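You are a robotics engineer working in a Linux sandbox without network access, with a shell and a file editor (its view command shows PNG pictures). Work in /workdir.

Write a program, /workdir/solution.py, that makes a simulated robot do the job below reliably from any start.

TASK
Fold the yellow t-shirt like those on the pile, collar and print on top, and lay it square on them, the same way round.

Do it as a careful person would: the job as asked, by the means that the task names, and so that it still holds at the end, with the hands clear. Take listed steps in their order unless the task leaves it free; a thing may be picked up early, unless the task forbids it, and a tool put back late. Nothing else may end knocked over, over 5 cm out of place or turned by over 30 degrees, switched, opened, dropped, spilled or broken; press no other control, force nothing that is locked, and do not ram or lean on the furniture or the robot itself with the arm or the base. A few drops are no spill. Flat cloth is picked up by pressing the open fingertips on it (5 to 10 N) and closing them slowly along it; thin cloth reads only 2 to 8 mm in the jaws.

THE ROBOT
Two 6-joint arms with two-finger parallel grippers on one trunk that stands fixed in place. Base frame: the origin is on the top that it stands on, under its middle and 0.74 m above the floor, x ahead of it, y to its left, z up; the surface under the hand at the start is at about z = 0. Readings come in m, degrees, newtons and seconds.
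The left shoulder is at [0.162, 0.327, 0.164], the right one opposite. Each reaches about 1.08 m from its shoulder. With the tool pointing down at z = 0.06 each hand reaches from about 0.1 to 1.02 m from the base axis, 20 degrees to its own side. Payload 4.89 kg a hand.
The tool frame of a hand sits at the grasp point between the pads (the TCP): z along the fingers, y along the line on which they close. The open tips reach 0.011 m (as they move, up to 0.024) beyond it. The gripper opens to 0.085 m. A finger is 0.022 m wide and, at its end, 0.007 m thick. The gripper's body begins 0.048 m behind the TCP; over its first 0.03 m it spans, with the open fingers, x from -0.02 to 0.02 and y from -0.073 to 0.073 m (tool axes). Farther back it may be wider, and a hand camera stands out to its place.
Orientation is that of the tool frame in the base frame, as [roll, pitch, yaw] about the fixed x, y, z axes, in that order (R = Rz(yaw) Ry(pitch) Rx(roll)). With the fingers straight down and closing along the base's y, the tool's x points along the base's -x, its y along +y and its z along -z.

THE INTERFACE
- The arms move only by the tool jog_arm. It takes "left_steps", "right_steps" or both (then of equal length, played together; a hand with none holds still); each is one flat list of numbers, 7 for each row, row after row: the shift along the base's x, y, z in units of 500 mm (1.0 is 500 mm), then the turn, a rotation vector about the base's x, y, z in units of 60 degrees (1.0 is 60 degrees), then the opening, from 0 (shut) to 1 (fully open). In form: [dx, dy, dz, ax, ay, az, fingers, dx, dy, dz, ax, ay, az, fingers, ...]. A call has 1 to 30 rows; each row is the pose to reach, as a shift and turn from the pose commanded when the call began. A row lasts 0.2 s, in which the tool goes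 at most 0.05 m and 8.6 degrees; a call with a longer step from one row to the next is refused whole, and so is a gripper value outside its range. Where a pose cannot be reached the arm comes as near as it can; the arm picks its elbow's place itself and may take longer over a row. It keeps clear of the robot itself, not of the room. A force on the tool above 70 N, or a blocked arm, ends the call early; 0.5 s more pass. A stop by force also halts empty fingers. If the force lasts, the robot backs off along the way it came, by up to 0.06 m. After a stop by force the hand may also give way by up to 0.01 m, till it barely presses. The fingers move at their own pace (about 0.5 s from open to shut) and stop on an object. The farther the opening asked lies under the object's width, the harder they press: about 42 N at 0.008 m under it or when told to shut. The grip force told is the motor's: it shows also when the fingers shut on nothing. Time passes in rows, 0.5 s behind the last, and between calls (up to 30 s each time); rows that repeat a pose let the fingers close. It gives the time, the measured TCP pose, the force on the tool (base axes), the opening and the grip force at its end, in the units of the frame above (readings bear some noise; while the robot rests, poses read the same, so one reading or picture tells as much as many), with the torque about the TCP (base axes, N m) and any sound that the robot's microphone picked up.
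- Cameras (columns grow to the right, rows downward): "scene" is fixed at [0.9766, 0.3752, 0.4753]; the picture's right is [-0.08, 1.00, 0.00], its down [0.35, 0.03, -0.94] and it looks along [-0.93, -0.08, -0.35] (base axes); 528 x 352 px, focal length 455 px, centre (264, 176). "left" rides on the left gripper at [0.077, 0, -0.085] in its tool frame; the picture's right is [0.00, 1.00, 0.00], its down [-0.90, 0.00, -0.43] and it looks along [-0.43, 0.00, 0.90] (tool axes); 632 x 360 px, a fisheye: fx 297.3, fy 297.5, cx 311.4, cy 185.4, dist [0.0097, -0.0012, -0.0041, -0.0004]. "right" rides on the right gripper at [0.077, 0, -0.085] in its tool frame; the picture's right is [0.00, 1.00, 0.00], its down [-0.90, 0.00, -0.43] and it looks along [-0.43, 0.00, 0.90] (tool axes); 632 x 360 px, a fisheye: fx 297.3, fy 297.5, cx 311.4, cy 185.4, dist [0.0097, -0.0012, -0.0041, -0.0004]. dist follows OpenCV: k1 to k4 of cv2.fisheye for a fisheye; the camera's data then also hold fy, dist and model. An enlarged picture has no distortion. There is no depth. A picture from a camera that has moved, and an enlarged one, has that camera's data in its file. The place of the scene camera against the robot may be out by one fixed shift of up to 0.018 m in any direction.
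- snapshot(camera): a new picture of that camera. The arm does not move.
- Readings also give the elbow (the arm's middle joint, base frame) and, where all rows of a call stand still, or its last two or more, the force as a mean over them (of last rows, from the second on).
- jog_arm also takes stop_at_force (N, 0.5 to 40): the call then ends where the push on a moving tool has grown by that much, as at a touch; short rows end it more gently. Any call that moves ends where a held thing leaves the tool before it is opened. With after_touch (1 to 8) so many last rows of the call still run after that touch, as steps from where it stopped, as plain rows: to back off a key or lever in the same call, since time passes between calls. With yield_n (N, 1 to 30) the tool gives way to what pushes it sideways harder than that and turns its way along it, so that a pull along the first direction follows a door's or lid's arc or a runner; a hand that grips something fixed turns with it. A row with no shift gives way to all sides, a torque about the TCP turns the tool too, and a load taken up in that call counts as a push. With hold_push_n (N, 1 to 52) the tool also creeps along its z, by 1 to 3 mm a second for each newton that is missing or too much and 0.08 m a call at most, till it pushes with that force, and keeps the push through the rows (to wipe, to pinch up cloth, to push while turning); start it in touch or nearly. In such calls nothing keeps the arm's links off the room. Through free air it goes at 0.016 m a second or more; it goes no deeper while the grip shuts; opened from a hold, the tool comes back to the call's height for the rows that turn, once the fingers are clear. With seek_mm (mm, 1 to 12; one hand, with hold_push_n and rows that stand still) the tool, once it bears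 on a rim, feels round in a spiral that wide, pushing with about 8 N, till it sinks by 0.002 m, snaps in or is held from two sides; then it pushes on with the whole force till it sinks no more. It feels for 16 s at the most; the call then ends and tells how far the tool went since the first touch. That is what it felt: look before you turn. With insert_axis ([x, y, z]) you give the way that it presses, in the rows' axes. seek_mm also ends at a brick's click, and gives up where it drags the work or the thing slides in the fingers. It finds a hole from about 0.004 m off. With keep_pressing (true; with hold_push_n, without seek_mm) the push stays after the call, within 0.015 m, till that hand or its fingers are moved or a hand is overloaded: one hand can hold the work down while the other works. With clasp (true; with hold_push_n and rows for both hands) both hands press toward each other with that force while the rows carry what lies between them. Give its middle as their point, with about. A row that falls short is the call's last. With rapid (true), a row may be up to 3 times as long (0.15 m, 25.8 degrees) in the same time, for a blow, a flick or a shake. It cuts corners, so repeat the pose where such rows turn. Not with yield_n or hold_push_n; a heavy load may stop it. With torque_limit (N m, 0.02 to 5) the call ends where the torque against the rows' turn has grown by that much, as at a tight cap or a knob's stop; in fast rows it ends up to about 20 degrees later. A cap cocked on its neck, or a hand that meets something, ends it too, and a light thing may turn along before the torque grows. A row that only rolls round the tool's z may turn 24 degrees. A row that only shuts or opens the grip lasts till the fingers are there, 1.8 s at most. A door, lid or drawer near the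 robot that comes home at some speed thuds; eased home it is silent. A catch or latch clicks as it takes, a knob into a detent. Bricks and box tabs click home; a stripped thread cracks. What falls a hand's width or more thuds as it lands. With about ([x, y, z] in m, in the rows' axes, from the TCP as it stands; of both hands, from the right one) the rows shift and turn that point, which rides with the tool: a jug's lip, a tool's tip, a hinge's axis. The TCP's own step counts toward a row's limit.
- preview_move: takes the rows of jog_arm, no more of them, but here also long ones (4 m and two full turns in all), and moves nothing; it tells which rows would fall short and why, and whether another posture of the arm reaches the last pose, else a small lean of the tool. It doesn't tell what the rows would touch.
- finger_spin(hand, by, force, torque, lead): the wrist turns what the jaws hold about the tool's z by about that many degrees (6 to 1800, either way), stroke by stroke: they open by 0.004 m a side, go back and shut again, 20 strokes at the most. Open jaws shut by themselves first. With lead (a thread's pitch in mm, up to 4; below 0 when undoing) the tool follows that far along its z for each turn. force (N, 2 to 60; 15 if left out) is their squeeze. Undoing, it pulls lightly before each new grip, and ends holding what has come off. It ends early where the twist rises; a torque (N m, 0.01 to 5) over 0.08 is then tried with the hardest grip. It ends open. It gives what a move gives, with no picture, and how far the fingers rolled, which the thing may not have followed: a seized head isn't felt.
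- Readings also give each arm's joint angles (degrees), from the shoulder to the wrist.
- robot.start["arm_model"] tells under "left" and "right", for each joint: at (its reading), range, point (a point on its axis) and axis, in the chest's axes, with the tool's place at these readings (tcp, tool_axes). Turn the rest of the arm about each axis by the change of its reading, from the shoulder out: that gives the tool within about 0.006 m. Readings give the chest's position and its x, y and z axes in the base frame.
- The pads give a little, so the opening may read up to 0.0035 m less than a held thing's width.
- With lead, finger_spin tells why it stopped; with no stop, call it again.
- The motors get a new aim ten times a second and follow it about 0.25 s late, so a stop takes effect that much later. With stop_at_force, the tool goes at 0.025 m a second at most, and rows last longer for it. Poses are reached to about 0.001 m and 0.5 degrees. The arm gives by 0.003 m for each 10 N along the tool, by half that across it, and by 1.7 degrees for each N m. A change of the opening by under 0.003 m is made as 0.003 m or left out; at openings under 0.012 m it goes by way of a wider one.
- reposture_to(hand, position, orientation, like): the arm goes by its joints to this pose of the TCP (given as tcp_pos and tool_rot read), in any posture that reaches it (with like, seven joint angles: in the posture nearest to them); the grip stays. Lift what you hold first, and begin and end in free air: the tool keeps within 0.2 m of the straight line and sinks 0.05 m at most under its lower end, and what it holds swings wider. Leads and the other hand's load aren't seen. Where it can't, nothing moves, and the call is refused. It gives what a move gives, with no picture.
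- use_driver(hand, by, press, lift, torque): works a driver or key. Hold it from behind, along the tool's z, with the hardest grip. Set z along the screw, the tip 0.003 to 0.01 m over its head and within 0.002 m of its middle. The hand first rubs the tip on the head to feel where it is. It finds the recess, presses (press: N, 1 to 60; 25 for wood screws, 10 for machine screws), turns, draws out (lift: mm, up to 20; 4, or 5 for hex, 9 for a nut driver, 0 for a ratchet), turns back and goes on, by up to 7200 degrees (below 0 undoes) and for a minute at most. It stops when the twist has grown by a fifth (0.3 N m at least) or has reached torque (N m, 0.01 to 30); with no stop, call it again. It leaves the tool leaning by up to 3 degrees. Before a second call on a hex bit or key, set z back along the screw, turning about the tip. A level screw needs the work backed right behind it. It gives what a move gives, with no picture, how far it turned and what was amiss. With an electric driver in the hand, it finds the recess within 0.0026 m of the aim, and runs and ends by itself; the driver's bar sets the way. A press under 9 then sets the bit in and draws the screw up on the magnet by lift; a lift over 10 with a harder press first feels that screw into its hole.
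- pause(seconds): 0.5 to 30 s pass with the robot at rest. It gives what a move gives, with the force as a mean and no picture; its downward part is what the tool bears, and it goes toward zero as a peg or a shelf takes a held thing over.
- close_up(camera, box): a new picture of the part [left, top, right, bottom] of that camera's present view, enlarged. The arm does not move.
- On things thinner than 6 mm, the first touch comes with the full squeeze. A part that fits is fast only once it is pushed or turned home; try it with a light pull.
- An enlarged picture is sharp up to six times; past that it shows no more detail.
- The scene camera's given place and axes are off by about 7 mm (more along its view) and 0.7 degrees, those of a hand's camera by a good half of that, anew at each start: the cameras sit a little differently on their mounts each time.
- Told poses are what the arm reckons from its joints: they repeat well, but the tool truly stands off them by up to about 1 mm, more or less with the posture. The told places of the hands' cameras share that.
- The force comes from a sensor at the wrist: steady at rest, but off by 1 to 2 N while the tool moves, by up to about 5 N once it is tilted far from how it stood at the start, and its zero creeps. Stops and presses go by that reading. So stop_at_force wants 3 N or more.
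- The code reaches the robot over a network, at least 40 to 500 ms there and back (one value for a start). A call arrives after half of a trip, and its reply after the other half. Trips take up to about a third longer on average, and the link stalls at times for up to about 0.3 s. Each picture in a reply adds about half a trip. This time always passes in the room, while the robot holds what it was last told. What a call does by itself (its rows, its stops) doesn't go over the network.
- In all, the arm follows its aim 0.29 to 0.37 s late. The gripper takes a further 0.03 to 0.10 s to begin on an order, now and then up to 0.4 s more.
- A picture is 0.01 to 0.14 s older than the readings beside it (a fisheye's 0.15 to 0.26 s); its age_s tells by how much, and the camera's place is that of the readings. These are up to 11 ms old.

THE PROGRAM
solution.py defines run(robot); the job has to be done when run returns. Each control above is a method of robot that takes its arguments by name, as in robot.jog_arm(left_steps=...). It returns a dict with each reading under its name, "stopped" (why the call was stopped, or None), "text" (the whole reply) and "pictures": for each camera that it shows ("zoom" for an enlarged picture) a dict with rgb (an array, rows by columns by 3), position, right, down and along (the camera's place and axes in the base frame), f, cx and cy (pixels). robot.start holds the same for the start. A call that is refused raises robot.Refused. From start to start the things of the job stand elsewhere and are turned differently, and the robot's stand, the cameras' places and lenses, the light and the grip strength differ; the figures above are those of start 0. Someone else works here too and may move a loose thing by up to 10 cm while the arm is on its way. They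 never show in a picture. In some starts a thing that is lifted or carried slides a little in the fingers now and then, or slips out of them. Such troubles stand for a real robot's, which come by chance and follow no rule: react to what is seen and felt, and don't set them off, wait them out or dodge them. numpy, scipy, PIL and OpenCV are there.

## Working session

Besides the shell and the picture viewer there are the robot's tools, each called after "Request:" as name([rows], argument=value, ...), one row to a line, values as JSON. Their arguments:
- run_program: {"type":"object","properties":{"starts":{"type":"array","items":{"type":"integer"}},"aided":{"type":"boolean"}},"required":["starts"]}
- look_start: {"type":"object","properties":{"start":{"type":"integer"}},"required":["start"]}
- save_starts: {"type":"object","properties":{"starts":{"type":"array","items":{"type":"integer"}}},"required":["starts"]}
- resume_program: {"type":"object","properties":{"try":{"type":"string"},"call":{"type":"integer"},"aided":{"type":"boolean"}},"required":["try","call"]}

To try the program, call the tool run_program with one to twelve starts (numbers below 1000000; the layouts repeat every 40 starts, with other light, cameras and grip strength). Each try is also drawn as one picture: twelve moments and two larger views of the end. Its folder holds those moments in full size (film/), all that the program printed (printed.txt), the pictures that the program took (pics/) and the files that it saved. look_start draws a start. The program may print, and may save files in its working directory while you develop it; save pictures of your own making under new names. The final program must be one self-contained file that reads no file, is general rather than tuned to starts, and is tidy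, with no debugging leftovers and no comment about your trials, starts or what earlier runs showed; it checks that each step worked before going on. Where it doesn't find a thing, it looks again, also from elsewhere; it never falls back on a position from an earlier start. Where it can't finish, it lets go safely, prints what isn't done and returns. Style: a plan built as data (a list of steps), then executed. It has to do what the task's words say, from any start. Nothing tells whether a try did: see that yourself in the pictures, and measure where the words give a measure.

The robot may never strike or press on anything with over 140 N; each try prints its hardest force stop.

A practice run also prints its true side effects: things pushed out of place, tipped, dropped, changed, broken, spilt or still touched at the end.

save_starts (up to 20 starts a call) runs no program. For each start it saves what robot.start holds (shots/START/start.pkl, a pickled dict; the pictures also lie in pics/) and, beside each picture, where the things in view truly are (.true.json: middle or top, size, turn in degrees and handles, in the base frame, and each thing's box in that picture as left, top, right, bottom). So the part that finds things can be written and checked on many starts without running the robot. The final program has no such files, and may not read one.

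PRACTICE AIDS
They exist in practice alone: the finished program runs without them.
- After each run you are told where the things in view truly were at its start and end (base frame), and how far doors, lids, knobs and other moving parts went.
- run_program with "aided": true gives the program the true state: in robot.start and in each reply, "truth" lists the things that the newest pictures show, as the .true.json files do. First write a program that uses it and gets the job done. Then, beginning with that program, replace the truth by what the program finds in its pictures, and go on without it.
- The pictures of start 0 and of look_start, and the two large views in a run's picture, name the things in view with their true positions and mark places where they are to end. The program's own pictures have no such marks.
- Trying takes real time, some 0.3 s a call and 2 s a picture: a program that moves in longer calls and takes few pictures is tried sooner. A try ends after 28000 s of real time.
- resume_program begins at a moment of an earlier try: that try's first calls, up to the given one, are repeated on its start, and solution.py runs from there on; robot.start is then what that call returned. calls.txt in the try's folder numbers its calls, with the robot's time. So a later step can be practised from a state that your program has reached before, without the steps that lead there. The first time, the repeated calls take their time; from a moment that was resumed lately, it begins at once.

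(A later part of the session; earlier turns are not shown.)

View /workdir/dev/v.png

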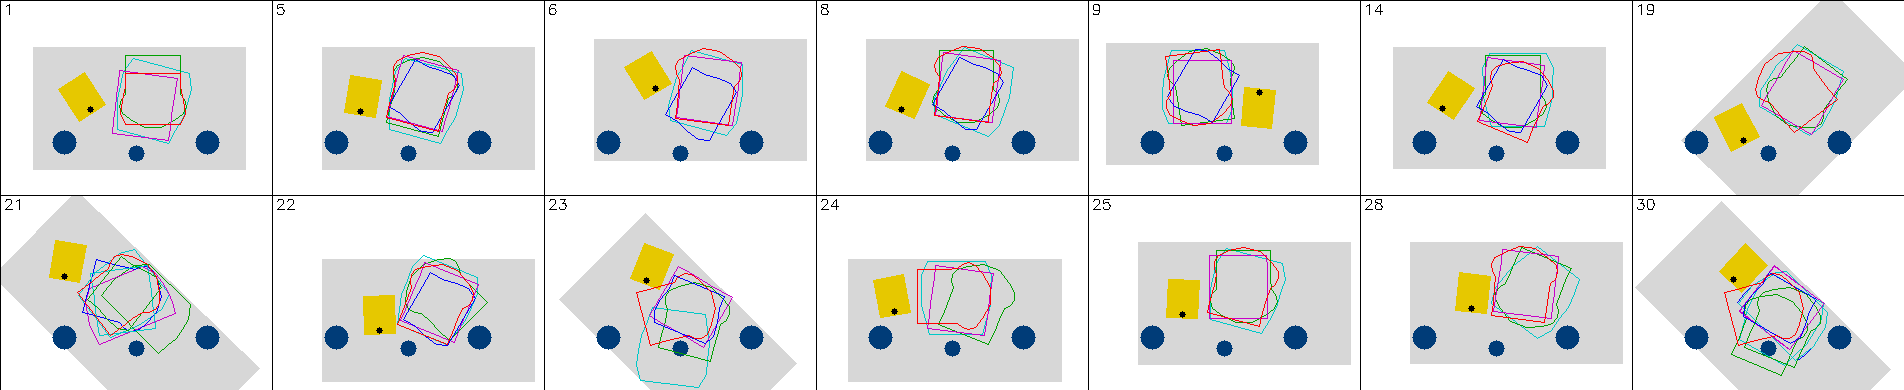

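```bash
cd /workdir/dev; wc -l *.py; cat motion.py
```

```text
    16 data.py
    33 dev.py
     7 driver_full.py
     4 ed.py
    53 fake.py
    11 grips.py
   335 job.py
    28 kin.py
    27 layouts.py
   105 lib.py
    13 mont.py
   234 motion.py
    11 sheet.py
    17 sheet0.py
    54 shirt.py
     3 side.py
   244 site_.py
   197 stroke.py
    12 t1.py
    10 t10.py
    11 t11.py
     8 t12.py
     9 t13.py
    43 t2.py
    33 t3.py
    10 t4.py
    14 t5.py
    15 t6.py
    10 t7.py
    10 t8.py
    13 t9.py
     6 truth.py
   270 vision.py
    77 x.py
  1943 total
import numpy as np
from scipy.spatial.transform import Rotation

# ---------------------------------------------------------------- arms
# A hand's pose is [x, y, z, yaw, pitch, roll, opening]; a "frame" stacks the left and the right pose.
HANDS = ("left", "right")
SIDE = np.array([1.0, -1.0])
X, Y, Z, YAW, PITCH, ROLL, GRIP = range(7)
UP = np.array([0.0, 0.0, 1.0])
BASES = np.array([[0.06, 0.42, 0.164], [0.06, -0.42, 0.164]])
JAW_SPAN = 0.085
# Capsules: base, shoulder, upper arm, elbow, forearm, two wrist links, hand, knuckles, camera, fingers.
LINK_RADIUS = np.array([0.07, 0.06, 0.06, 0.065, 0.04, 0.04, 0.04, 0.04, 0.028, 0.025, 0.018])
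MAST = np.array([[[0.0, 0.0, 0.0], [-0.03, 0.0, 0.0]], [[0.0, 0.0, 0.09], [-0.05, 0.0, 1.0]]])
MAST_RADIUS = np.array([0.05, 0.035])
KEEP_CLEAR = 0.028


def dot(a, b):
    return np.einsum("...i,...i->...", a, b)


def norm(v):
    return np.sqrt(dot(v, v))


def unit(v):
    return v / np.maximum(norm(v), 1e-9)[..., None]


def heading(degrees):
    a = np.radians(degrees)
    return np.stack([np.cos(a), np.sin(a)], -1)


def bearing(v):
    return np.degrees(np.arctan2(v[..., 1], v[..., 0]))


def wrap(degrees, period=360.0):
    return (degrees + period / 2) % period - period / 2


def across(v):
    """The vector turned a quarter turn to its left."""
    return np.stack([-v[..., 1], v[..., 0]], -1)


class Box:
    """A rectangle on the table; its first axis has the given bearing."""

    def __init__(self, centre, angle, half):
        self.centre, self.angle, self.half = np.asarray(centre, float), angle, np.asarray(half, float)
        self.axes = np.array([heading(angle), heading(angle + 90)])

    def local(self, places):
        return (places - self.centre) @ self.axes.T

    def place(self, local):
        return self.centre + np.asarray(local, float) @ self.axes

    def outside(self, places):
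        """How far places lie outside the box (below zero: inside)."""
        return np.maximum(*np.moveaxis(abs(self.local(places)) - self.half, -1, 0))


def tool_axes(pose):
    """The tool's axes as the columns of a matrix; pitch tips the fingers forward, roll to the left."""
    cy, cp, cr = np.moveaxis(np.cos(np.radians(pose[..., YAW:GRIP])), -1, 0)
    sy, sp, sr = np.moveaxis(np.sin(np.radians(pose[..., YAW:GRIP])), -1, 0)
    ahead, left = np.stack([cy, sy, 0 * cy], -1), np.stack([-sy, cy, 0 * cy], -1)
    y = cr[..., None] * left + sr[..., None] * UP
    down = sr[..., None] * left - cr[..., None] * UP
    z = cp[..., None] * down + sp[..., None] * ahead
    return np.stack([np.cross(y, z), y, z], -1)


def tip_reach(opening):
    """How far the fingertips stand beyond the TCP."""
    return np.interp(opening, [0, 0.25, 0.5, 0.75, 1], [0.0238, 0.0238, 0.022, 0.0174, 0.0102])


def segment_gaps(a0, a1, b0, b1):
    """The distance from each segment of one set to each segment of another."""
    a, u, b, v = (np.asarray(p, np.float32) for p in (a0, a1 - a0, b0, b1 - b0))
    bt, vt = np.swapaxes(b, -1, -2), np.swapaxes(v, -1, -2)
    uu, vv, uv = dot(u, u)[..., None], dot(v, v)[..., None, :], u @ vt
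    uw, vw = dot(u, a)[..., None] - u @ bt, a @ vt - dot(v, b)[..., None, :]
    ww = dot(a, a)[..., None] + dot(b, b)[..., None, :] - 2 * (a @ bt)
    s = np.clip((uv * vw - vv * uw) / np.maximum(uu * vv - uv * uv, 1e-9), 0, 1)
    t = np.clip((uv * s + vw) / vv, 0, 1)
    s = np.clip((uv * t - uw) / uu, 0, 1)
    return np.sqrt(np.maximum(ww + s * (s * uu + 2 * (uw - t * uv)) + t * (t * vv - 2 * vw), 0))


def arm_links(frames):
    """Both arms' capsules (starts, ends) and how far they stay inside their joint limits (as metres)."""
    axes, tcp, side = tool_axes(frames), frames[..., :3], SIDE[:, None]
    x, y, z = axes[..., 0], axes[..., 1], axes[..., 2]
    wrist = tcp - 0.242 * z
    radius = norm((wrist - BASES)[..., :2])
    azimuth = bearing(wrist - BASES) + SIDE * np.degrees(np.arcsin(np.minimum(0.134 / radius, 1)))
    out = np.concatenate([heading(azimuth), 0 * radius[..., None]], -1)
    inward = side * np.cross(out, UP)
    link = unit(side * np.cross(inward, z))
    fore_end = wrist - 0.1 * link - 0.127 * inward
    r, h = dot(fore_end - BASES, out), fore_end[..., 2] - BASES[:, 2]
    span = np.hypot(r, h)
    bend = np.arccos(np.clip((span ** 2 - 0.425 ** 2 - 0.392 ** 2) / (2 * 0.425 * 0.392), -1, 1))
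    lean = np.arctan2(r, h) - np.arctan2(0.392 * np.sin(bend), 0.425 + 0.392 * np.cos(bend))
    elbow = BASES + 0.425 * (np.sin(lean)[..., None] * out + np.cos(lean)[..., None] * UP)
    twist = np.degrees(np.arctan2(dot(y, link), -dot(x, link)))
    twist = azimuth - frames[..., YAW] + wrap(twist - azimuth + frames[..., YAW])
    base, half = BASES + 0 * tcp, 0.025 + 0.025 * frames[..., GRIP:]
    knuckle, camera = tcp - 0.06 * z, tcp - 0.095 * z + 0.075 * x
    links = [(base - 0.164 * UP, base), (base, base + 0.158 * inward),
             (base + 0.138 * inward, elbow + 0.138 * inward), (elbow + 0.027 * inward, elbow + 0.147 * inward),
             (elbow, fore_end), (fore_end - 0.02 * inward, fore_end + 0.12 * inward),
             (wrist - 0.11 * link, wrist + 0.01 * link), (wrist - 0.02 * z, tcp - 0.09 * z),
             (knuckle - half * y, knuckle + half * y), (camera - 0.01 * y, camera + 0.01 * y),
             (tcp - 0.05 * z, tcp + 0.012 * z)]
    slack = np.min([0.805 - span, span - 0.15, radius - 0.15, (168 - abs(twist)) / 500,
                    (np.degrees(lean) + 49) / 500, (0.9 - abs(dot(inward, z))) / 5], 0)
    return np.stack([a for a, _ in links], -2), np.stack([b for _, b in links], -2), slack


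def margins(a, b, slack):
    """The room that the left arm has, that the right arm has, and that is left between them."""
    def least(gaps, radii, other_radii):
        return (gaps - radii[:, None] - other_radii).min((-1, -2)) - KEEP_CLEAR
    own = least(segment_gaps(a[..., 6:, :], b[..., 6:, :], a[..., :3, :], b[..., :3, :]), LINK_RADIUS[6:], LINK_RADIUS[:3])
    mast = least(segment_gaps(a[..., 2:, :], b[..., 2:, :], *MAST), LINK_RADIUS[2:], MAST_RADIUS)
    other = least(segment_gaps(a[..., 0, :, :], b[..., 0, :, :], a[..., 1, :, :], b[..., 1, :, :]), LINK_RADIUS, LINK_RADIUS)
    table = (np.minimum(a[..., 4:10, Z], b[..., 4:10, Z]) - LINK_RADIUS[4:10]).min(-1) - 0.01
    return np.concatenate([np.min([slack, own, mast, table], 0), other[..., None]], -1)


def clearance(frames):
    return margins(*arm_links(frames)).min(-1)


def overreach(a, b, table):
    """How far each arm gets out past the table's rim, where furniture may stand; higher up it may go farther."""
    places = np.stack([b, (a + b) / 2])
    past_rim = table.outside(places[..., :2]) - np.interp(places[..., Z], (0.42, 0.6), (0.04, 0.2))
    past_shoulder = norm((places - BASES[:, None])[..., :2]) - 0.22
    return (np.minimum(past_rim, past_shoulder) + LINK_RADIUS).max((0, -1)).clip(0)


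def crowding(frames, table):
    """Costs of the left arm, the right arm and the pair, which grow as they near their limits or an obstacle."""
    a, b, slack = arm_links(frames)
    costs = (np.maximum(0.015 - margins(a, b, slack), 0) / 0.01) ** 2
    costs[..., :2] += np.minimum(overreach(a, b, table) / 0.04, 3) ** 2
    return costs


def rows_through(frames, step, turn=None):
    """Frames in straight steps no longer than step (m) and turn (degrees), without the first."""
    turn = turn or step * 165
    rows = []
    for a, b in zip(frames[:-1], frames[1:]):
        d = b - a
        n = int(np.ceil(max(norm(d[:, :3]).max() / step, norm(d[:, YAW:GRIP]).max() / turn, 1) - 1e-6))
        rows += [a + d * (k + 1) / n for k in range(n)]
    return np.array(rows)


class Setback(Exception):
    """A step did not work."""


class Blocked(Setback):
    """A motion did not get where it was meant to."""


class Arms:
    def __init__(self, robot):
        self.robot = robot
        self.reply = robot.start
        self.frame, self.trail = np.zeros((2, 7)), []
        self.frame[:, GRIP] = [0.0 if self.read(h, "grip_force") > 5 else min(self.read(h, "gripper_width") / JAW_SPAN, 1)
                               for h in (0, 1)]
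        self.resync()

    def read(self, hand, name):
        return np.array(self.reply[f"{HANDS[hand]}_{name}"], float)

    def resync(self):
        """Takes the measured poses as the commanded ones."""
        for h in (0, 1):
            axes = Rotation.from_euler("xyz", self.read(h, "tool_rot"), degrees=True).as_matrix()
            y = axes[:, 1]
            yaw = bearing(y) - 90
            ahead = np.append(heading(yaw), 0)
            near = bearing(self.read(h, "tcp_pos") - BASES[h]) + 15 * SIDE[h]
            near = self.frame[h, YAW] if self.frame[h, :3].any() else near
            pitch = np.degrees(np.arcsin(np.clip(axes[:, 2] @ ahead, -1, 1)))
            self.frame[h, :GRIP] = [*self.read(h, "tcp_pos"), near + wrap(yaw - near), pitch, np.degrees(np.arcsin(y[2]))]

    def steps(self, rows):
        shift = (rows[..., :3] - self.frame[:, :3]) / 0.5
        turn = tool_axes(rows) @ np.swapaxes(tool_axes(self.frame), -1, -2)
        turn = Rotation.from_matrix(turn.reshape(-1, 3, 3)).as_rotvec(degrees=True).reshape(shift.shape) / 60
        flat = np.concatenate([shift, turn, np.clip(rows[..., GRIP:], 0, 1)], -1)
        return {f"{name}_steps": flat[:, h].ravel().round(5).tolist() for h, name in enumerate(HANDS)}

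    def play(self, rows, **options):
        """Plays rows; True if the hands got to the last one."""
        rows = np.asarray(rows)
        while len(rows):
            turned = abs(rows[:30, :, YAW] - self.frame[:, YAW]).max(-1) > 150
            n = turned.argmax() if turned.any() else 30
            part, rows = rows[:n], rows[n:]
            self.reply = self.robot.jog_arm(**self.steps(part), **options)
            self.frame = part[-1].copy()
            self.trace()
            off = max(norm(self.read(h, "tcp_pos") - self.frame[h, :3]) for h in (0, 1))
            if self.reply["stopped"] or "out of reach" in self.reply["text"] or off > 0.025:
                self.resync()
                self.trail += list(part[:norm(part[..., :3] - self.frame[:, :3]).sum(-1).argmin()])
                return False
            self.trail += list(part)
        return True

    def move(self, frames, step=0.048, **options):
        rows = rows_through([self.frame, *frames], step)
        if not self.play(rows, **options, **({"rapid": True} if step > 0.05 else {})):
            raise Blocked(self.reply["stopped"] or "a hand fell short")

    def trace(self):
        import time
        self.t0 = getattr(self, 't0', time.time()); r = self.reply
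        print(f"  [{time.time()-self.t0:.0f}s t={r['time_s']}]", *[f"{h[0]}:{np.round(r[h+'_tcp_pos'],3).tolist()} F{r[h+'_wrist_force']} w{r[h+'_gripper_width']} g{r[h+'_grip_force']}" for h in HANDS], (r['stopped'] or '')[:90], *[l for l in r['text'].split('\n') if 'reach' in l or 'sound' in l or 'hear' in l], flush=True)
```

```bash
cd /workdir/dev; cat stroke.py
```

```text
from motion import *
from itertools import product, takewhile

# ---------------------------------------------------------------- strokes
# A stroke is a list of marks. A mark says for one or two grips where the fingertips are, which way the outer
# finger lies from the inner one (facing), how far the fingers lean that way, their gap, and how far they may tilt.
FACING, LEAN, GAP, FREE = 3, 4, 5, 6
# A tilt is a hand's pitch, roll and yaw away from what its mark says; these few stand for all in rough judgements.
TRIAL_TILTS = np.array([[(0, 0, 0)] * 2] + [[(left, 0, 0), (right, 0, 0)] for left, right in product((-30, 30), repeat=2)]
                       + [[(0, left, 0), (0, right, 0)] for left, right in product((-30, 30), repeat=2)], float)
EITHER_ORDER = ((0, 1), (1, 0))
PARKED = np.array([[0.30, 0.62, 0.42, 30, 0, 0, 1], [0.30, -0.62, 0.42, -30, 0, 0, 1]], float)


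def mark(places, height, facing, lean=0.0, gap=0.0, free=48.0):
    m = np.zeros((len(places), 7))
    m[:, :2] = places
    for column, value in zip((Z, FACING, LEAN, GAP, FREE), (height, facing, lean, gap, free)):
        m[:, column] = value
    return m


def hand_poses(marks, turn, tilts):
    """The poses that put a hand's lowest fingertip on the marks, with the hand turned by a multiple of 180 degrees."""
    shape = np.broadcast_shapes(marks.shape[:-1], tilts.shape[:-1], np.shape(turn))
    pose = np.zeros(shape + (7,))
    pose[..., YAW] = marks[..., FACING] - 90 + turn + tilts[..., 2]
    pose[..., PITCH] = tilts[..., 0]
    pose[..., ROLL] = (marks[..., LEAN] + tilts[..., 1]) * np.cos(np.radians(turn))
    pose[..., GRIP] = marks[..., GAP] / JAW_SPAN
    axes = tool_axes(pose)
    pose[..., :3] = marks[..., :3] - axes[..., 2] * tip_reach(pose[..., GRIP])[..., None]
    pose[..., Z] += 0.009 * abs(axes[..., 2, 0]) + (marks[..., GAP] / 2 + 0.004) * abs(axes[..., 2, 1])
    return pose


def hand_turns(marks, hand):
    """The two half-turn choices that keep a hand's last joint nearest to the middle of its range."""
    wish = bearing(marks[..., :2] - BASES[hand, :2]) + 20 * SIDE[hand] - (marks[..., FACING] - 90)
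    low = np.floor((wish.max(-1) + wish.min(-1)) / 360) * 180
    return low, low + 180


def choices(stroke, orders=EITHER_ORDER):
    """Every choice of hands and of their half turns for a stroke."""
    return [(hands, turns) for hands in orders
            for turns in product(*[hand_turns(stroke[..., k, :], h) for k, h in enumerate(hands)])]


def tilt_limits(stroke):
    free = stroke[..., FREE]
    return np.stack([free, np.minimum(3 * (free - 24), 48), free / 2], -1)


def tilted_frames(stroke, hands, turns, tilts):
    """Frames for each mark of one or more strokes and each of the tilts."""
    turns = np.stack(np.broadcast_arrays(*turns), -1)[..., None, None, :]
    return hand_poses(stroke[..., None, :, :], turns, tilts)[..., hands, :]


def rough_costs(strokes, hands, turns, table):
    """The crowding at each mark, with each arm tilted as suits it best."""
    limits = tilt_limits(strokes)[..., None, :, :]
    costs = crowding(tilted_frames(strokes, hands, turns, TRIAL_TILTS.clip(-limits, limits)), table)
    return (costs + 0.1 * TRIAL_TILTS.any((1, 2))[:, None]).min(-2)


def rough_cost(strokes, hands, turns, table):
    return np.sqrt(rough_costs(strokes, hands, turns, table).sum(-1).max(-1))


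def least_rough_cost(strokes, table, orders=EITHER_ORDER):
    """The rough cost of strokes with the hands and half turns that suit them best."""
    costs = [np.min([rough_costs(strokes, *choice, table).max(-2) for choice in choices(strokes, [hands])[::3]], 0)
             for hands in orders]
    return np.sqrt(np.sum(costs, -1).min(0))


def cheapest_path(costs, changes):
    """Dynamic programming: one option for each mark, given their costs and those of going from one to the next."""
    total, came_from = costs[0], []
    for cost, change in zip(costs[1:], changes):
        ways = total[:, None] + change
        came_from.append(ways.argmin(0))
        total = ways.min(0) + cost
    picks = [total.argmin()]
    for back in came_from[::-1]:
        picks.insert(0, back[picks[0]])
    return picks


class Way:
    """A stroke done with given hands and half turns, the hands tilted where they need it."""

    def __init__(self, stroke, hands, turns, table):
        self.marks, self.hands, self.turns = stroke, hands, turns
        random, limits = np.random.default_rng(0), tilt_limits(stroke)[:, None]
        lengths = norm(np.diff(stroke[..., :3], axis=0)).max(-1) + 1e-4
        stiffness = 2e-5 * (1 / lengths + 1e3 * (lengths < 0.02))[:, None, None]
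        tilts, long, found = np.zeros((len(stroke), 1, 2, 3)), lengths > 0.02, []
        for spread in (30, 30, 20, 20, 15, 10, 10, 6, 6, 4):
            nudges = random.normal(0, spread, (60, 2, 3)) * (random.random((60, 2, 3)) < 0.4)
            tilts = np.concatenate([tilts, tilts / 2, tilts + nudges], 1).clip(-limits, limits)
            frames, flat = tilted_frames(stroke, hands, turns, tilts), tilts.reshape(*tilts.shape[:2], 6)
            costs = crowding(frames, table).sum(-1) + 0.3 * ((tilts / (limits + 1)) ** 2).sum((-1, -2))
            halfway = crowding((frames[:-1] + frames[1:])[long] / 2, table).sum(-1)
            steps = flat[:-1, :, None] - flat[1:, None]
            changes = stiffness * dot(steps, steps)
            changes[long] += (halfway[:, None] + halfway[..., None]) / 2
            picks = np.arange(len(stroke)), cheapest_path(costs, changes)
            tilts, rows = tilts[picks][:, None], rows_through(frames[picks], 0.04)
            cost = np.sqrt(crowding(rows, table).sum(-1).max()) + np.mean(tilts ** 2) / 200
            found.append((cost + 100 * (clearance(rows).min() < 0.002), frames[picks]))
            if cost < 0.15:
                break
        self.cost, self.frames = min(found, key=lambda option: option[0])
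        self.clear = self.cost < 100
        self.room = clearance(rows_through(self.frames, 0.04)).min()  # DEV


def best_way(marks, table, orders=EITHER_ORDER):
    """The easiest clear way to do a stroke; None if there is none."""
    stroke, ways = np.array(marks), []
    options = [(rough_cost(stroke, *choice, table), choice) for choice in choices(stroke, orders)]
    for tried, (rough, choice) in enumerate(sorted(options), 1):
        if rough > 10 or any(way.cost < 0.3 * tried for way in ways):
            break
        way = Way(stroke, *choice, table)
        ways += [way] if way.clear else []
    return min(ways, key=lambda way: way.cost, default=None)


def placed(marks, origins, angles):
    """Marks given in a frame of their own, set down at each of many origins and bearings."""
    out = np.repeat(np.array(marks)[None], len(angles), 0)
    ahead = heading(angles)[:, None, None]
    out[..., :2] = origins[:, None, None] + out[..., X, None] * ahead + out[..., Y, None] * across(ahead)
    out[..., FACING] += angles[:, None, None]
    return out


def pinch_marks(edges, facing, depth=0.034, outside=0.005, height=0.0):
    """Marks that come down across an edge and shut toward the inner finger, which stays where it lands."""
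    inner = edges - heading(facing) * np.reshape(depth, (-1, 1))
    wide = np.asarray(depth) + outside

    def at(gap, z, free=24):
        return mark(inner + heading(facing) * np.reshape(gap / 2, (-1, 1)), height + z, facing, 0, gap, free)
    gaps = (wide, (2 * wide + 0.013) / 3, (wide + 0.026) / 3, 0.013, 0.007, 0, 0)
    return [at(wide, 0.12, 36), at(wide, 0.04), at(wide, 0.012)] + [at(gap, 0.0005) for gap in gaps]


def release_marks(held, way):
    """Marks that open a little and draw the fingers off the cloth along the way given."""
    marks = []
    for along, up, gap in ((0.003, 0.001, 0.012), (0.007, 0.002, 0.024), (0.014, 0.005, 0.024), (0.03, 0.02, 0.024),
                           (0.04, 0.06, 0.024), (0.04, 0.12, 0.024)):
        marks.append(mark(held[:, :2] + heading(way) * along, held[:, Z] + up, held[:, FACING], held[:, LEAN], gap, 36))
    return marks


def turn_over_marks(held, reach, land, lean=30.0, arch=0.8):
    """Marks that carry the held edge over in an arch, inward by twice the reach."""
    inward = -heading(held[:, FACING]) * np.reshape(reach, (-1, 1))
    return [mark(held[:, :2] + inward * (1 - np.cos(t)), arch * np.asarray(reach) * np.sin(t) + land * t / np.pi,
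                 held[:, FACING], lean * max(2 * t / np.pi - 1, 0), free=36)
            for t in np.radians([20, 45, 70, 90, 110, 135, 160, 180])]


def duration(frames):
    d = np.diff(frames, axis=0)
    return np.maximum(norm(d[..., :3]), norm(d[..., YAW:GRIP]) / 165).max(-1).sum()


def route(start, goal, table):
    """The quickest clear way through free air from one frame to another, as a list of frames."""
    random = np.random.default_rng(0)
    routes = [[goal]]
    for _ in range(150):
        stops = []
        for _ in range(random.integers(1, 3)):
            stop = start + (goal - start) * random.choice([0, 0.5, 1], (2, 1))
            for h in np.flatnonzero(random.random(2) < 0.5):
                azimuth = SIDE[h] * random.uniform(-60, 30)
                stop[h, :3] = [*BASES[h, :2] + heading(azimuth) * random.uniform(0.3, 0.5), random.uniform(0.15, 0.45)]
                stop[h, PITCH:GRIP] = 0
            stops.append(stop)
        routes.append(stops + [goal])
    routes.sort(key=lambda r: duration([start] + r) + 0.05 * len(r))
    ends, costs = np.array([start, goal]), []
    for stops in routes:
        rows = rows_through([start] + stops, 0.04)
        tight = clearance(rows).min() < min(0.004, clearance(ends).min() - 0.002)
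        costs.append(crowding(rows, table).sum(-1).max() + 100 * tight)
        if costs[-1] < crowding(ends, table).sum(-1).max() + 1.5:
            break
    return routes[np.argmin(costs)]
```

```bash
cd /workdir/dev; cat site_.py
```

```text
from shirt import *
import dev  # DEV

# ---------------------------------------------------------------- room on the table
SITE_GRID = Grid((0.3, 0), np.array([0.9, 1.2]), 0.01)
FOLD_LINE = 0.085
PILE_HEIGHT = 0.042
HANG_HEIGHT = 0.53
DRAG = 0.09
# The facing of the grips on a cloth that is laid out along x: it keeps its face up, or is turned over.
KEEP, FLIP = 180, 0
PACKET_LENGTH = 0.229
GRIPS = np.array([-0.07, 0.07])


def lift_marks(held, hands, middle):
    """Marks that raise two grips till they are side by side over the middle, the left hand on the left."""
    span, start = held[0, :2] - held[1, :2], held[:, :2].mean(0)
    turn = wrap(90 * SIDE[hands[0]] - bearing(span))
    square = bearing(span) + 90 * np.sign(dot(heading(held[:, FACING]).sum(0), across(span)) + 1e-9)
    marks = [mark(held[:, :2], 0.08, held[:, FACING])]
    for share in (0.15, 0.4, 0.7, 1):
        spans = np.outer((0.5, -0.5), norm(span) * heading(bearing(span) + turn * share))
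        facings = held[:, FACING] + (wrap(square - held[:, FACING]) + turn) * share
        marks.append(mark(start + (middle - start) * share + spans, HANG_HEIGHT * share ** 0.5, facings))
    return marks


def swing_marks(start, end):
    """Marks that carry two grips from one mark to another, turning them about their middle."""
    turn, marks = end[..., 0, FACING] - start[..., 0, FACING], []
    spans = start[..., :2] - start[..., :2].mean(-2, keepdims=True)
    for share in (0.25, 0.5, 0.75):
        m, ahead = start + (end - start) * share, heading(turn * share)[..., None, :]
        m[..., :2] = m[..., :2].mean(-2, keepdims=True) + spans[..., :1] * ahead + spans[..., 1:] * across(ahead)
        marks.append(m)
    return np.stack(marks, -3)


def lay_marks(sides, length, run, facing):
    """Marks that lay a hanging cloth out along x while the grips travel the run, ending beside the origin."""
    lean, laid = -25 if facing == KEEP else 35, min(run, length)

    def at(along, height, lean=0.0, free=48):
        return mark([(along, side) for side in sides], height, facing, lean, 0, free)
    marks = [at(run, max(length + 0.1, 0.48)), at(0.86 * run, length - 0.01), at(0.5 * laid, 0.48 * laid, lean / 3),
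             at(0.25 * laid, 0.2 * laid, 2 * lean / 3), at(0.05, 0.02, lean, 36), at(0.015, 0.008, lean, 36)]
    return marks + release_marks(marks[-1], np.array([180.0, 180.0]))


def fold_marks(edges, facing, depth, reaches, land, lean):
    """Marks that pinch an edge at two places, turn it over and let it go."""
    facings = np.full(2, facing)
    marks = pinch_marks(edges, facings, depth)
    marks += turn_over_marks(marks[-1], reaches, land, lean)
    return marks + release_marks(marks[-1], facings + 180)


# The folds are given in the shirt's own frame: its hem at the origin, its collar along x.
def side_fold_marks(edges):
    return fold_marks(edges, 90 * np.sign(edges[0, Y]), 0.024, abs(edges[:, Y]) - FOLD_LINE - 0.028, 0.012, 0)


def half_fold_marks(edges, collar):
    return fold_marks(edges, 180, 0.034, collar - PACKET_LENGTH - edges[:, X] - 0.034, 0.02, 30)


def packet_marks(edges, length=0.19):
    """Marks that pinch a packet's folded edge and raise it till it hangs."""
    marks = pinch_marks(edges, np.full(2, 180))
    held = marks[-1][:, :2]
    marks += [mark(held + (length * (1 - np.cos(t)), 0), length * np.sin(t), 180) for t in np.radians([20, 45, 70])]
    return marks + [mark(held + (length - 0.02, 0), PILE_HEIGHT + length + 0.05, 180)]


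def stack_marks(length=0.19):
    """Marks that lay a packet hanging from its folded edge on a pile whose middle is the origin, collar along x."""
    end = 0.028 - PILE_HALF[0]
    marks = [mark([(end + length + 0.015, -side) for side in GRIPS], PILE_HEIGHT + length + 0.05, 0)]
    for t in np.radians(np.arange(0, 91, 15)):
        marks.append(mark([(end + (length + 0.015) * (1 - np.sin(t)), -side) for side in GRIPS],
                          PILE_HEIGHT + 0.008 + (length + 0.005) * np.cos(t) * (1 - 0.1 * np.sin(t)),
                          0, 40 * np.degrees(t) / 90, free=48 if t < 1.2 else 36))
    return marks + release_marks(marks[-1], np.array([180.0, 180.0]))


def carry_strokes(edges, origins, angles, pile):
    """Strokes that take a packet from shirts' frames to the pile."""
    raised = placed(packet_marks(edges), origins, angles)
    laid = placed(stack_marks(), pile.centre + 0 * origins, angles + 180 + wrap(pile.angle - angles - 180))
    return np.concatenate([raised, swing_marks(raised[:, -1], laid[:, 0]), laid], 1)


def folding_strokes(origins, angles, pile):
    """The strokes that fold and stack a shirt of the usual shape, for each of the places where it might lie."""
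    folds = [side_fold_marks(np.array([(0.028, 0.159), (0.3, 0.21)]) * (1, side)) for side in (1, -1)]
    folds.append(half_fold_marks(np.stack([(0, 0), GRIPS], -1), SHIRT_LENGTH))
    edges = np.stack([np.full(2, SHIRT_LENGTH - PACKET_LENGTH), GRIPS], -1)
    return [placed(marks, origins, angles) for marks in folds] + [carry_strokes(edges, origins, angles, pile)]


class Aim:
    """How a hanging cloth is to be laid out.

    profile: pairs of (distance from the grips, half width) of the patch that it will cover; run: how far the hands
    travel; facings: the cost of each allowed facing; next_at: the distance from the grips at which it will be taken
    up next; detour: the cost of not being able to take it there with the hands that the folding calls for."""

    def __init__(self, name, length, run, profile, facings, next_at=None, detour=0.0):
        self.name, self.length, self.run, self.profile = name, length, run, np.array(profile)
        self.facings, self.next_at, self.detour = facings, next_at, detour


def aim_to_fold(face_up):
    return Aim("fold", 0.41, 0.41 + DRAG, PROFILE, {FLIP if face_up else KEEP: 0})


def aim_to_open():
    return Aim("open", 0.41, 0.41 + DRAG, PROFILE, {KEEP: 0, FLIP: 0.8}, 0.39, 1.0)


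def aim_to_turn(face_up):
    profile = [(0, 0.16), (0.08, 0.16), (0.16, 0.18), (0.24, 0.19), (0.3, 0.16)]
    return Aim("turn", 0.41, 0.24, profile, {KEEP: 0.8 * face_up, FLIP: 0.8 * (not face_up)}, 0.0, 99)


def aim_to_untwist(span, face_up):
    length = 0.31 if span > 0.4 else 0.37
    profile = np.stack([np.linspace(0, length, 6), np.linspace(span / 2 + 0.03, 0.17, 6)], -1)
    return Aim("untwist", length, length + DRAG, profile, {KEEP: 0.8 * face_up, FLIP: 0.8 * (not face_up)}, length, 2.5)


def aim_to_unravel(span):
    length = 0.33 if span > 0.4 else 0.43
    widths = np.linspace(span / 2 + 0.03, 0.17, 6) + [0, 0.02, 0.04, 0.04, 0.04, 0]
    return Aim("unravel", length, length + DRAG, np.stack([np.linspace(0, length, 6), widths], -1), {KEEP: 0, FLIP: 0.3})


class Site:
    """The room on the table: what it costs to have cloth lie over the rim, or near the pile or the robot."""

    def __init__(self, table, pile):
        self.table, self.pile, p = table, pile, SITE_GRID.points
        self.rim = np.minimum(table.outside(p) + 0.035, 0.2).clip(0) ** 2 * 700
        gaps = [pile.outside(p) - 0.02, norm(p) - 0.07] + [norm(p - base[:2]) - 0.11 for base in BASES]
        self.things = sum((0.04 - gap).clip(0) ** 2 for gap in gaps) * 700
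        room = np.min(gaps + [-table.outside(p), 0.3 - abs(p[..., X] - 0.33), 0.4 - abs(p[..., Y])], 0)
        self.middle = p.reshape(-1, 2)[room.argmax()]
        self.known = {}
        self.known["fold", 0.16], self.hands = self.folding_places()
        self.least_cost = self.known["fold", 0.16][2].min()

    def costs(self, layer, origins, angle, profile):
        patch = np.array([(along, share * half) for along, half in profile for share in np.linspace(-1, 1, 7)])
        places = origins[:, None] + patch @ [heading(angle), heading(angle + 90)]
        column, row = np.moveaxis(np.rint((places - SITE_GRID.origin) / SITE_GRID.step).astype(int), -1, 0)
        values = layer[row.clip(0, layer.shape[0] - 1), column.clip(0, layer.shape[1] - 1)]
        return values.max(-1) + 3 * values.mean(-1)

    def placings(self, aim):
        """Roomy origins for each bearing of an aim's patch: the origins, the bearings and their costs."""
        key = aim.name, round(aim.profile[0, 1], 2)
            spots = np.stack(np.meshgrid(np.arange(-0.1, 0.7, 0.015), np.arange(-0.55, 0.55, 0.015)), -1).reshape(-1, 2)
            spots, found = spots[self.table.outside(spots) < 0], []
            for angle in np.arange(-180, 180, 7.5):
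                cost = self.costs(self.rim + self.things, spots, angle, aim.profile)
                cost += self.costs(self.rim, spots, angle, aim.profile[:1])
                cost += 0.5 * self.costs(self.things, spots, angle, [(aim.run - 0.08, 0.17), (aim.run - 0.02, 0.13)])
                cost += 6 * norm(spots + aim.profile[-1, 0] / 2 * heading(angle) - (0.35, 0)) ** 2
                for _ in range(10):
                    k = cost.argmin()
                    found.append((*spots[k], angle, cost[k]))
                    cost[norm(spots - spots[k]) < 0.025] = np.inf
            found = np.array(found)
            self.known[key] = found[:, :2], found[:, 2], found[:, 3]

    def folding_ways(self, origin, angle):
        """The ways to fold and stack a shirt that lies at this place, as far as there are any."""
        strokes = folding_strokes(origin[None], np.array([angle]), self.pile)
        return list(takewhile(bool, (best_way(stroke[0], self.table) for stroke in strokes)))

    def folding_places(self):
        """A few places where the shirt can be laid, folded and taken to the pile, and the hands to lay it with."""
        aim, found = aim_to_fold(False), []
        origins, angles, costs = self.placings(aim)
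        costs = costs + (wrap(self.pile.angle - angles - 180) / 90) ** 2
        picks = np.argsort(costs)[:200]
        origins, angles, costs = origins[picks], angles[picks], costs[picks]
        lays = placed(lay_marks((0.144, -0.144), aim.length, aim.run, KEEP), origins, angles)
        rank = costs + least_rough_cost(lays[:, [0, 5]], self.table)
        for stroke in folding_strokes(origins, angles, self.pile):
            rank += least_rough_cost(stroke[:, [3, 14, 17]], self.table)
        for _ in range(14):
            k = rank.argmin()
            lay = best_way(lays[k], self.table)
            ways = self.folding_ways(origins[k], angles[k]) if lay else []
            if len(ways) == 4:
                found.append((costs[k] + sum(way.cost for way in ways), lay, k))
            apart = norm(origins - origins[k]) + abs(wrap(angles - angles[k])) / 300
            rank += (1 if len(ways) == 4 else 3) * np.exp(-apart / 0.05) + 1e3 * (apart == 0)
            if len(found) == 4:
                break
        if not found:
            raise Setback("there is no room on the table to fold the shirt")
        costs, lays, picks = zip(*sorted(found, key=lambda place: place[0] + place[1].cost))
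        self.best = Box(origins[picks[0]], angles[picks[0]], (0, 0))  # DEV
        return (origins[list(picks)], angles[list(picks)], np.array(costs)), lays[0].hands

    def lay_options(self, held, hands, turns, aim):
        """Strokes that lay out what hangs from the held mark, with their places and their rough costs."""
        options = []
        for facing, extra in aim.facings.items():
            straight = held[0, FACING] - facing
            origins, angles, costs = self.placings(aim)
            angles = straight + wrap(angles - straight)
            costs = costs + extra + abs(angles - straight) / 300 + (abs(angles - straight) > 125) * 1e3
            picks = np.argsort(costs)[:120]
            origins, angles, costs = origins[picks], angles[picks], costs[picks]
            sides = dot(held[:, :2] - held[:, :2].mean(0), across(heading(straight)))
            strokes = placed(lay_marks(sides, aim.length, aim.run, facing), origins, angles)
            strokes = np.concatenate([swing_marks(held, strokes[:, 0]), strokes], 1)
            costs += rough_cost(strokes[:, [1, 3, 8, 14]], hands, turns, self.table)
            if aim.next_at is not None:
                taken = placed([mark([(aim.next_at, 0.145 * np.sign(side)) for side in sides], 0, 0)], origins, angles)
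                wanted, other = (least_rough_cost(taken, self.table, [order]) for order in (self.hands, self.hands[::-1]))
                costs += np.minimum(wanted, other + aim.detour)
            options += zip(strokes, [Box(*place, (0, 0)) for place in zip(origins, angles)], costs)
        return options

    def lay(self, held, hands, turns, aim):
        """The best clear way to lay out what hangs from the held mark, its place and its cost; None if none is clear."""
        strokes, places, rough = zip(*self.lay_options(held, hands, turns, aim))
        ends, rank, found = np.array(strokes)[:, [3, -1], :, :2], np.array(rough), []
        for tried in range(1, 13):
            k = rank.argmin()
            way = Way(strokes[k], hands, turns, self.table)
            if way.clear:
                found.append((way, places[k], rough[k] + way.cost / 2))
            if any(way.cost < 0.5 + 0.5 * tried for way, _, _ in found):
                break
            rank += 3 * np.exp(-norm(ends - ends[k]).max((1, 2)) / 0.04)
        return min(found, key=lambda lay: lay[2], default=None)
```

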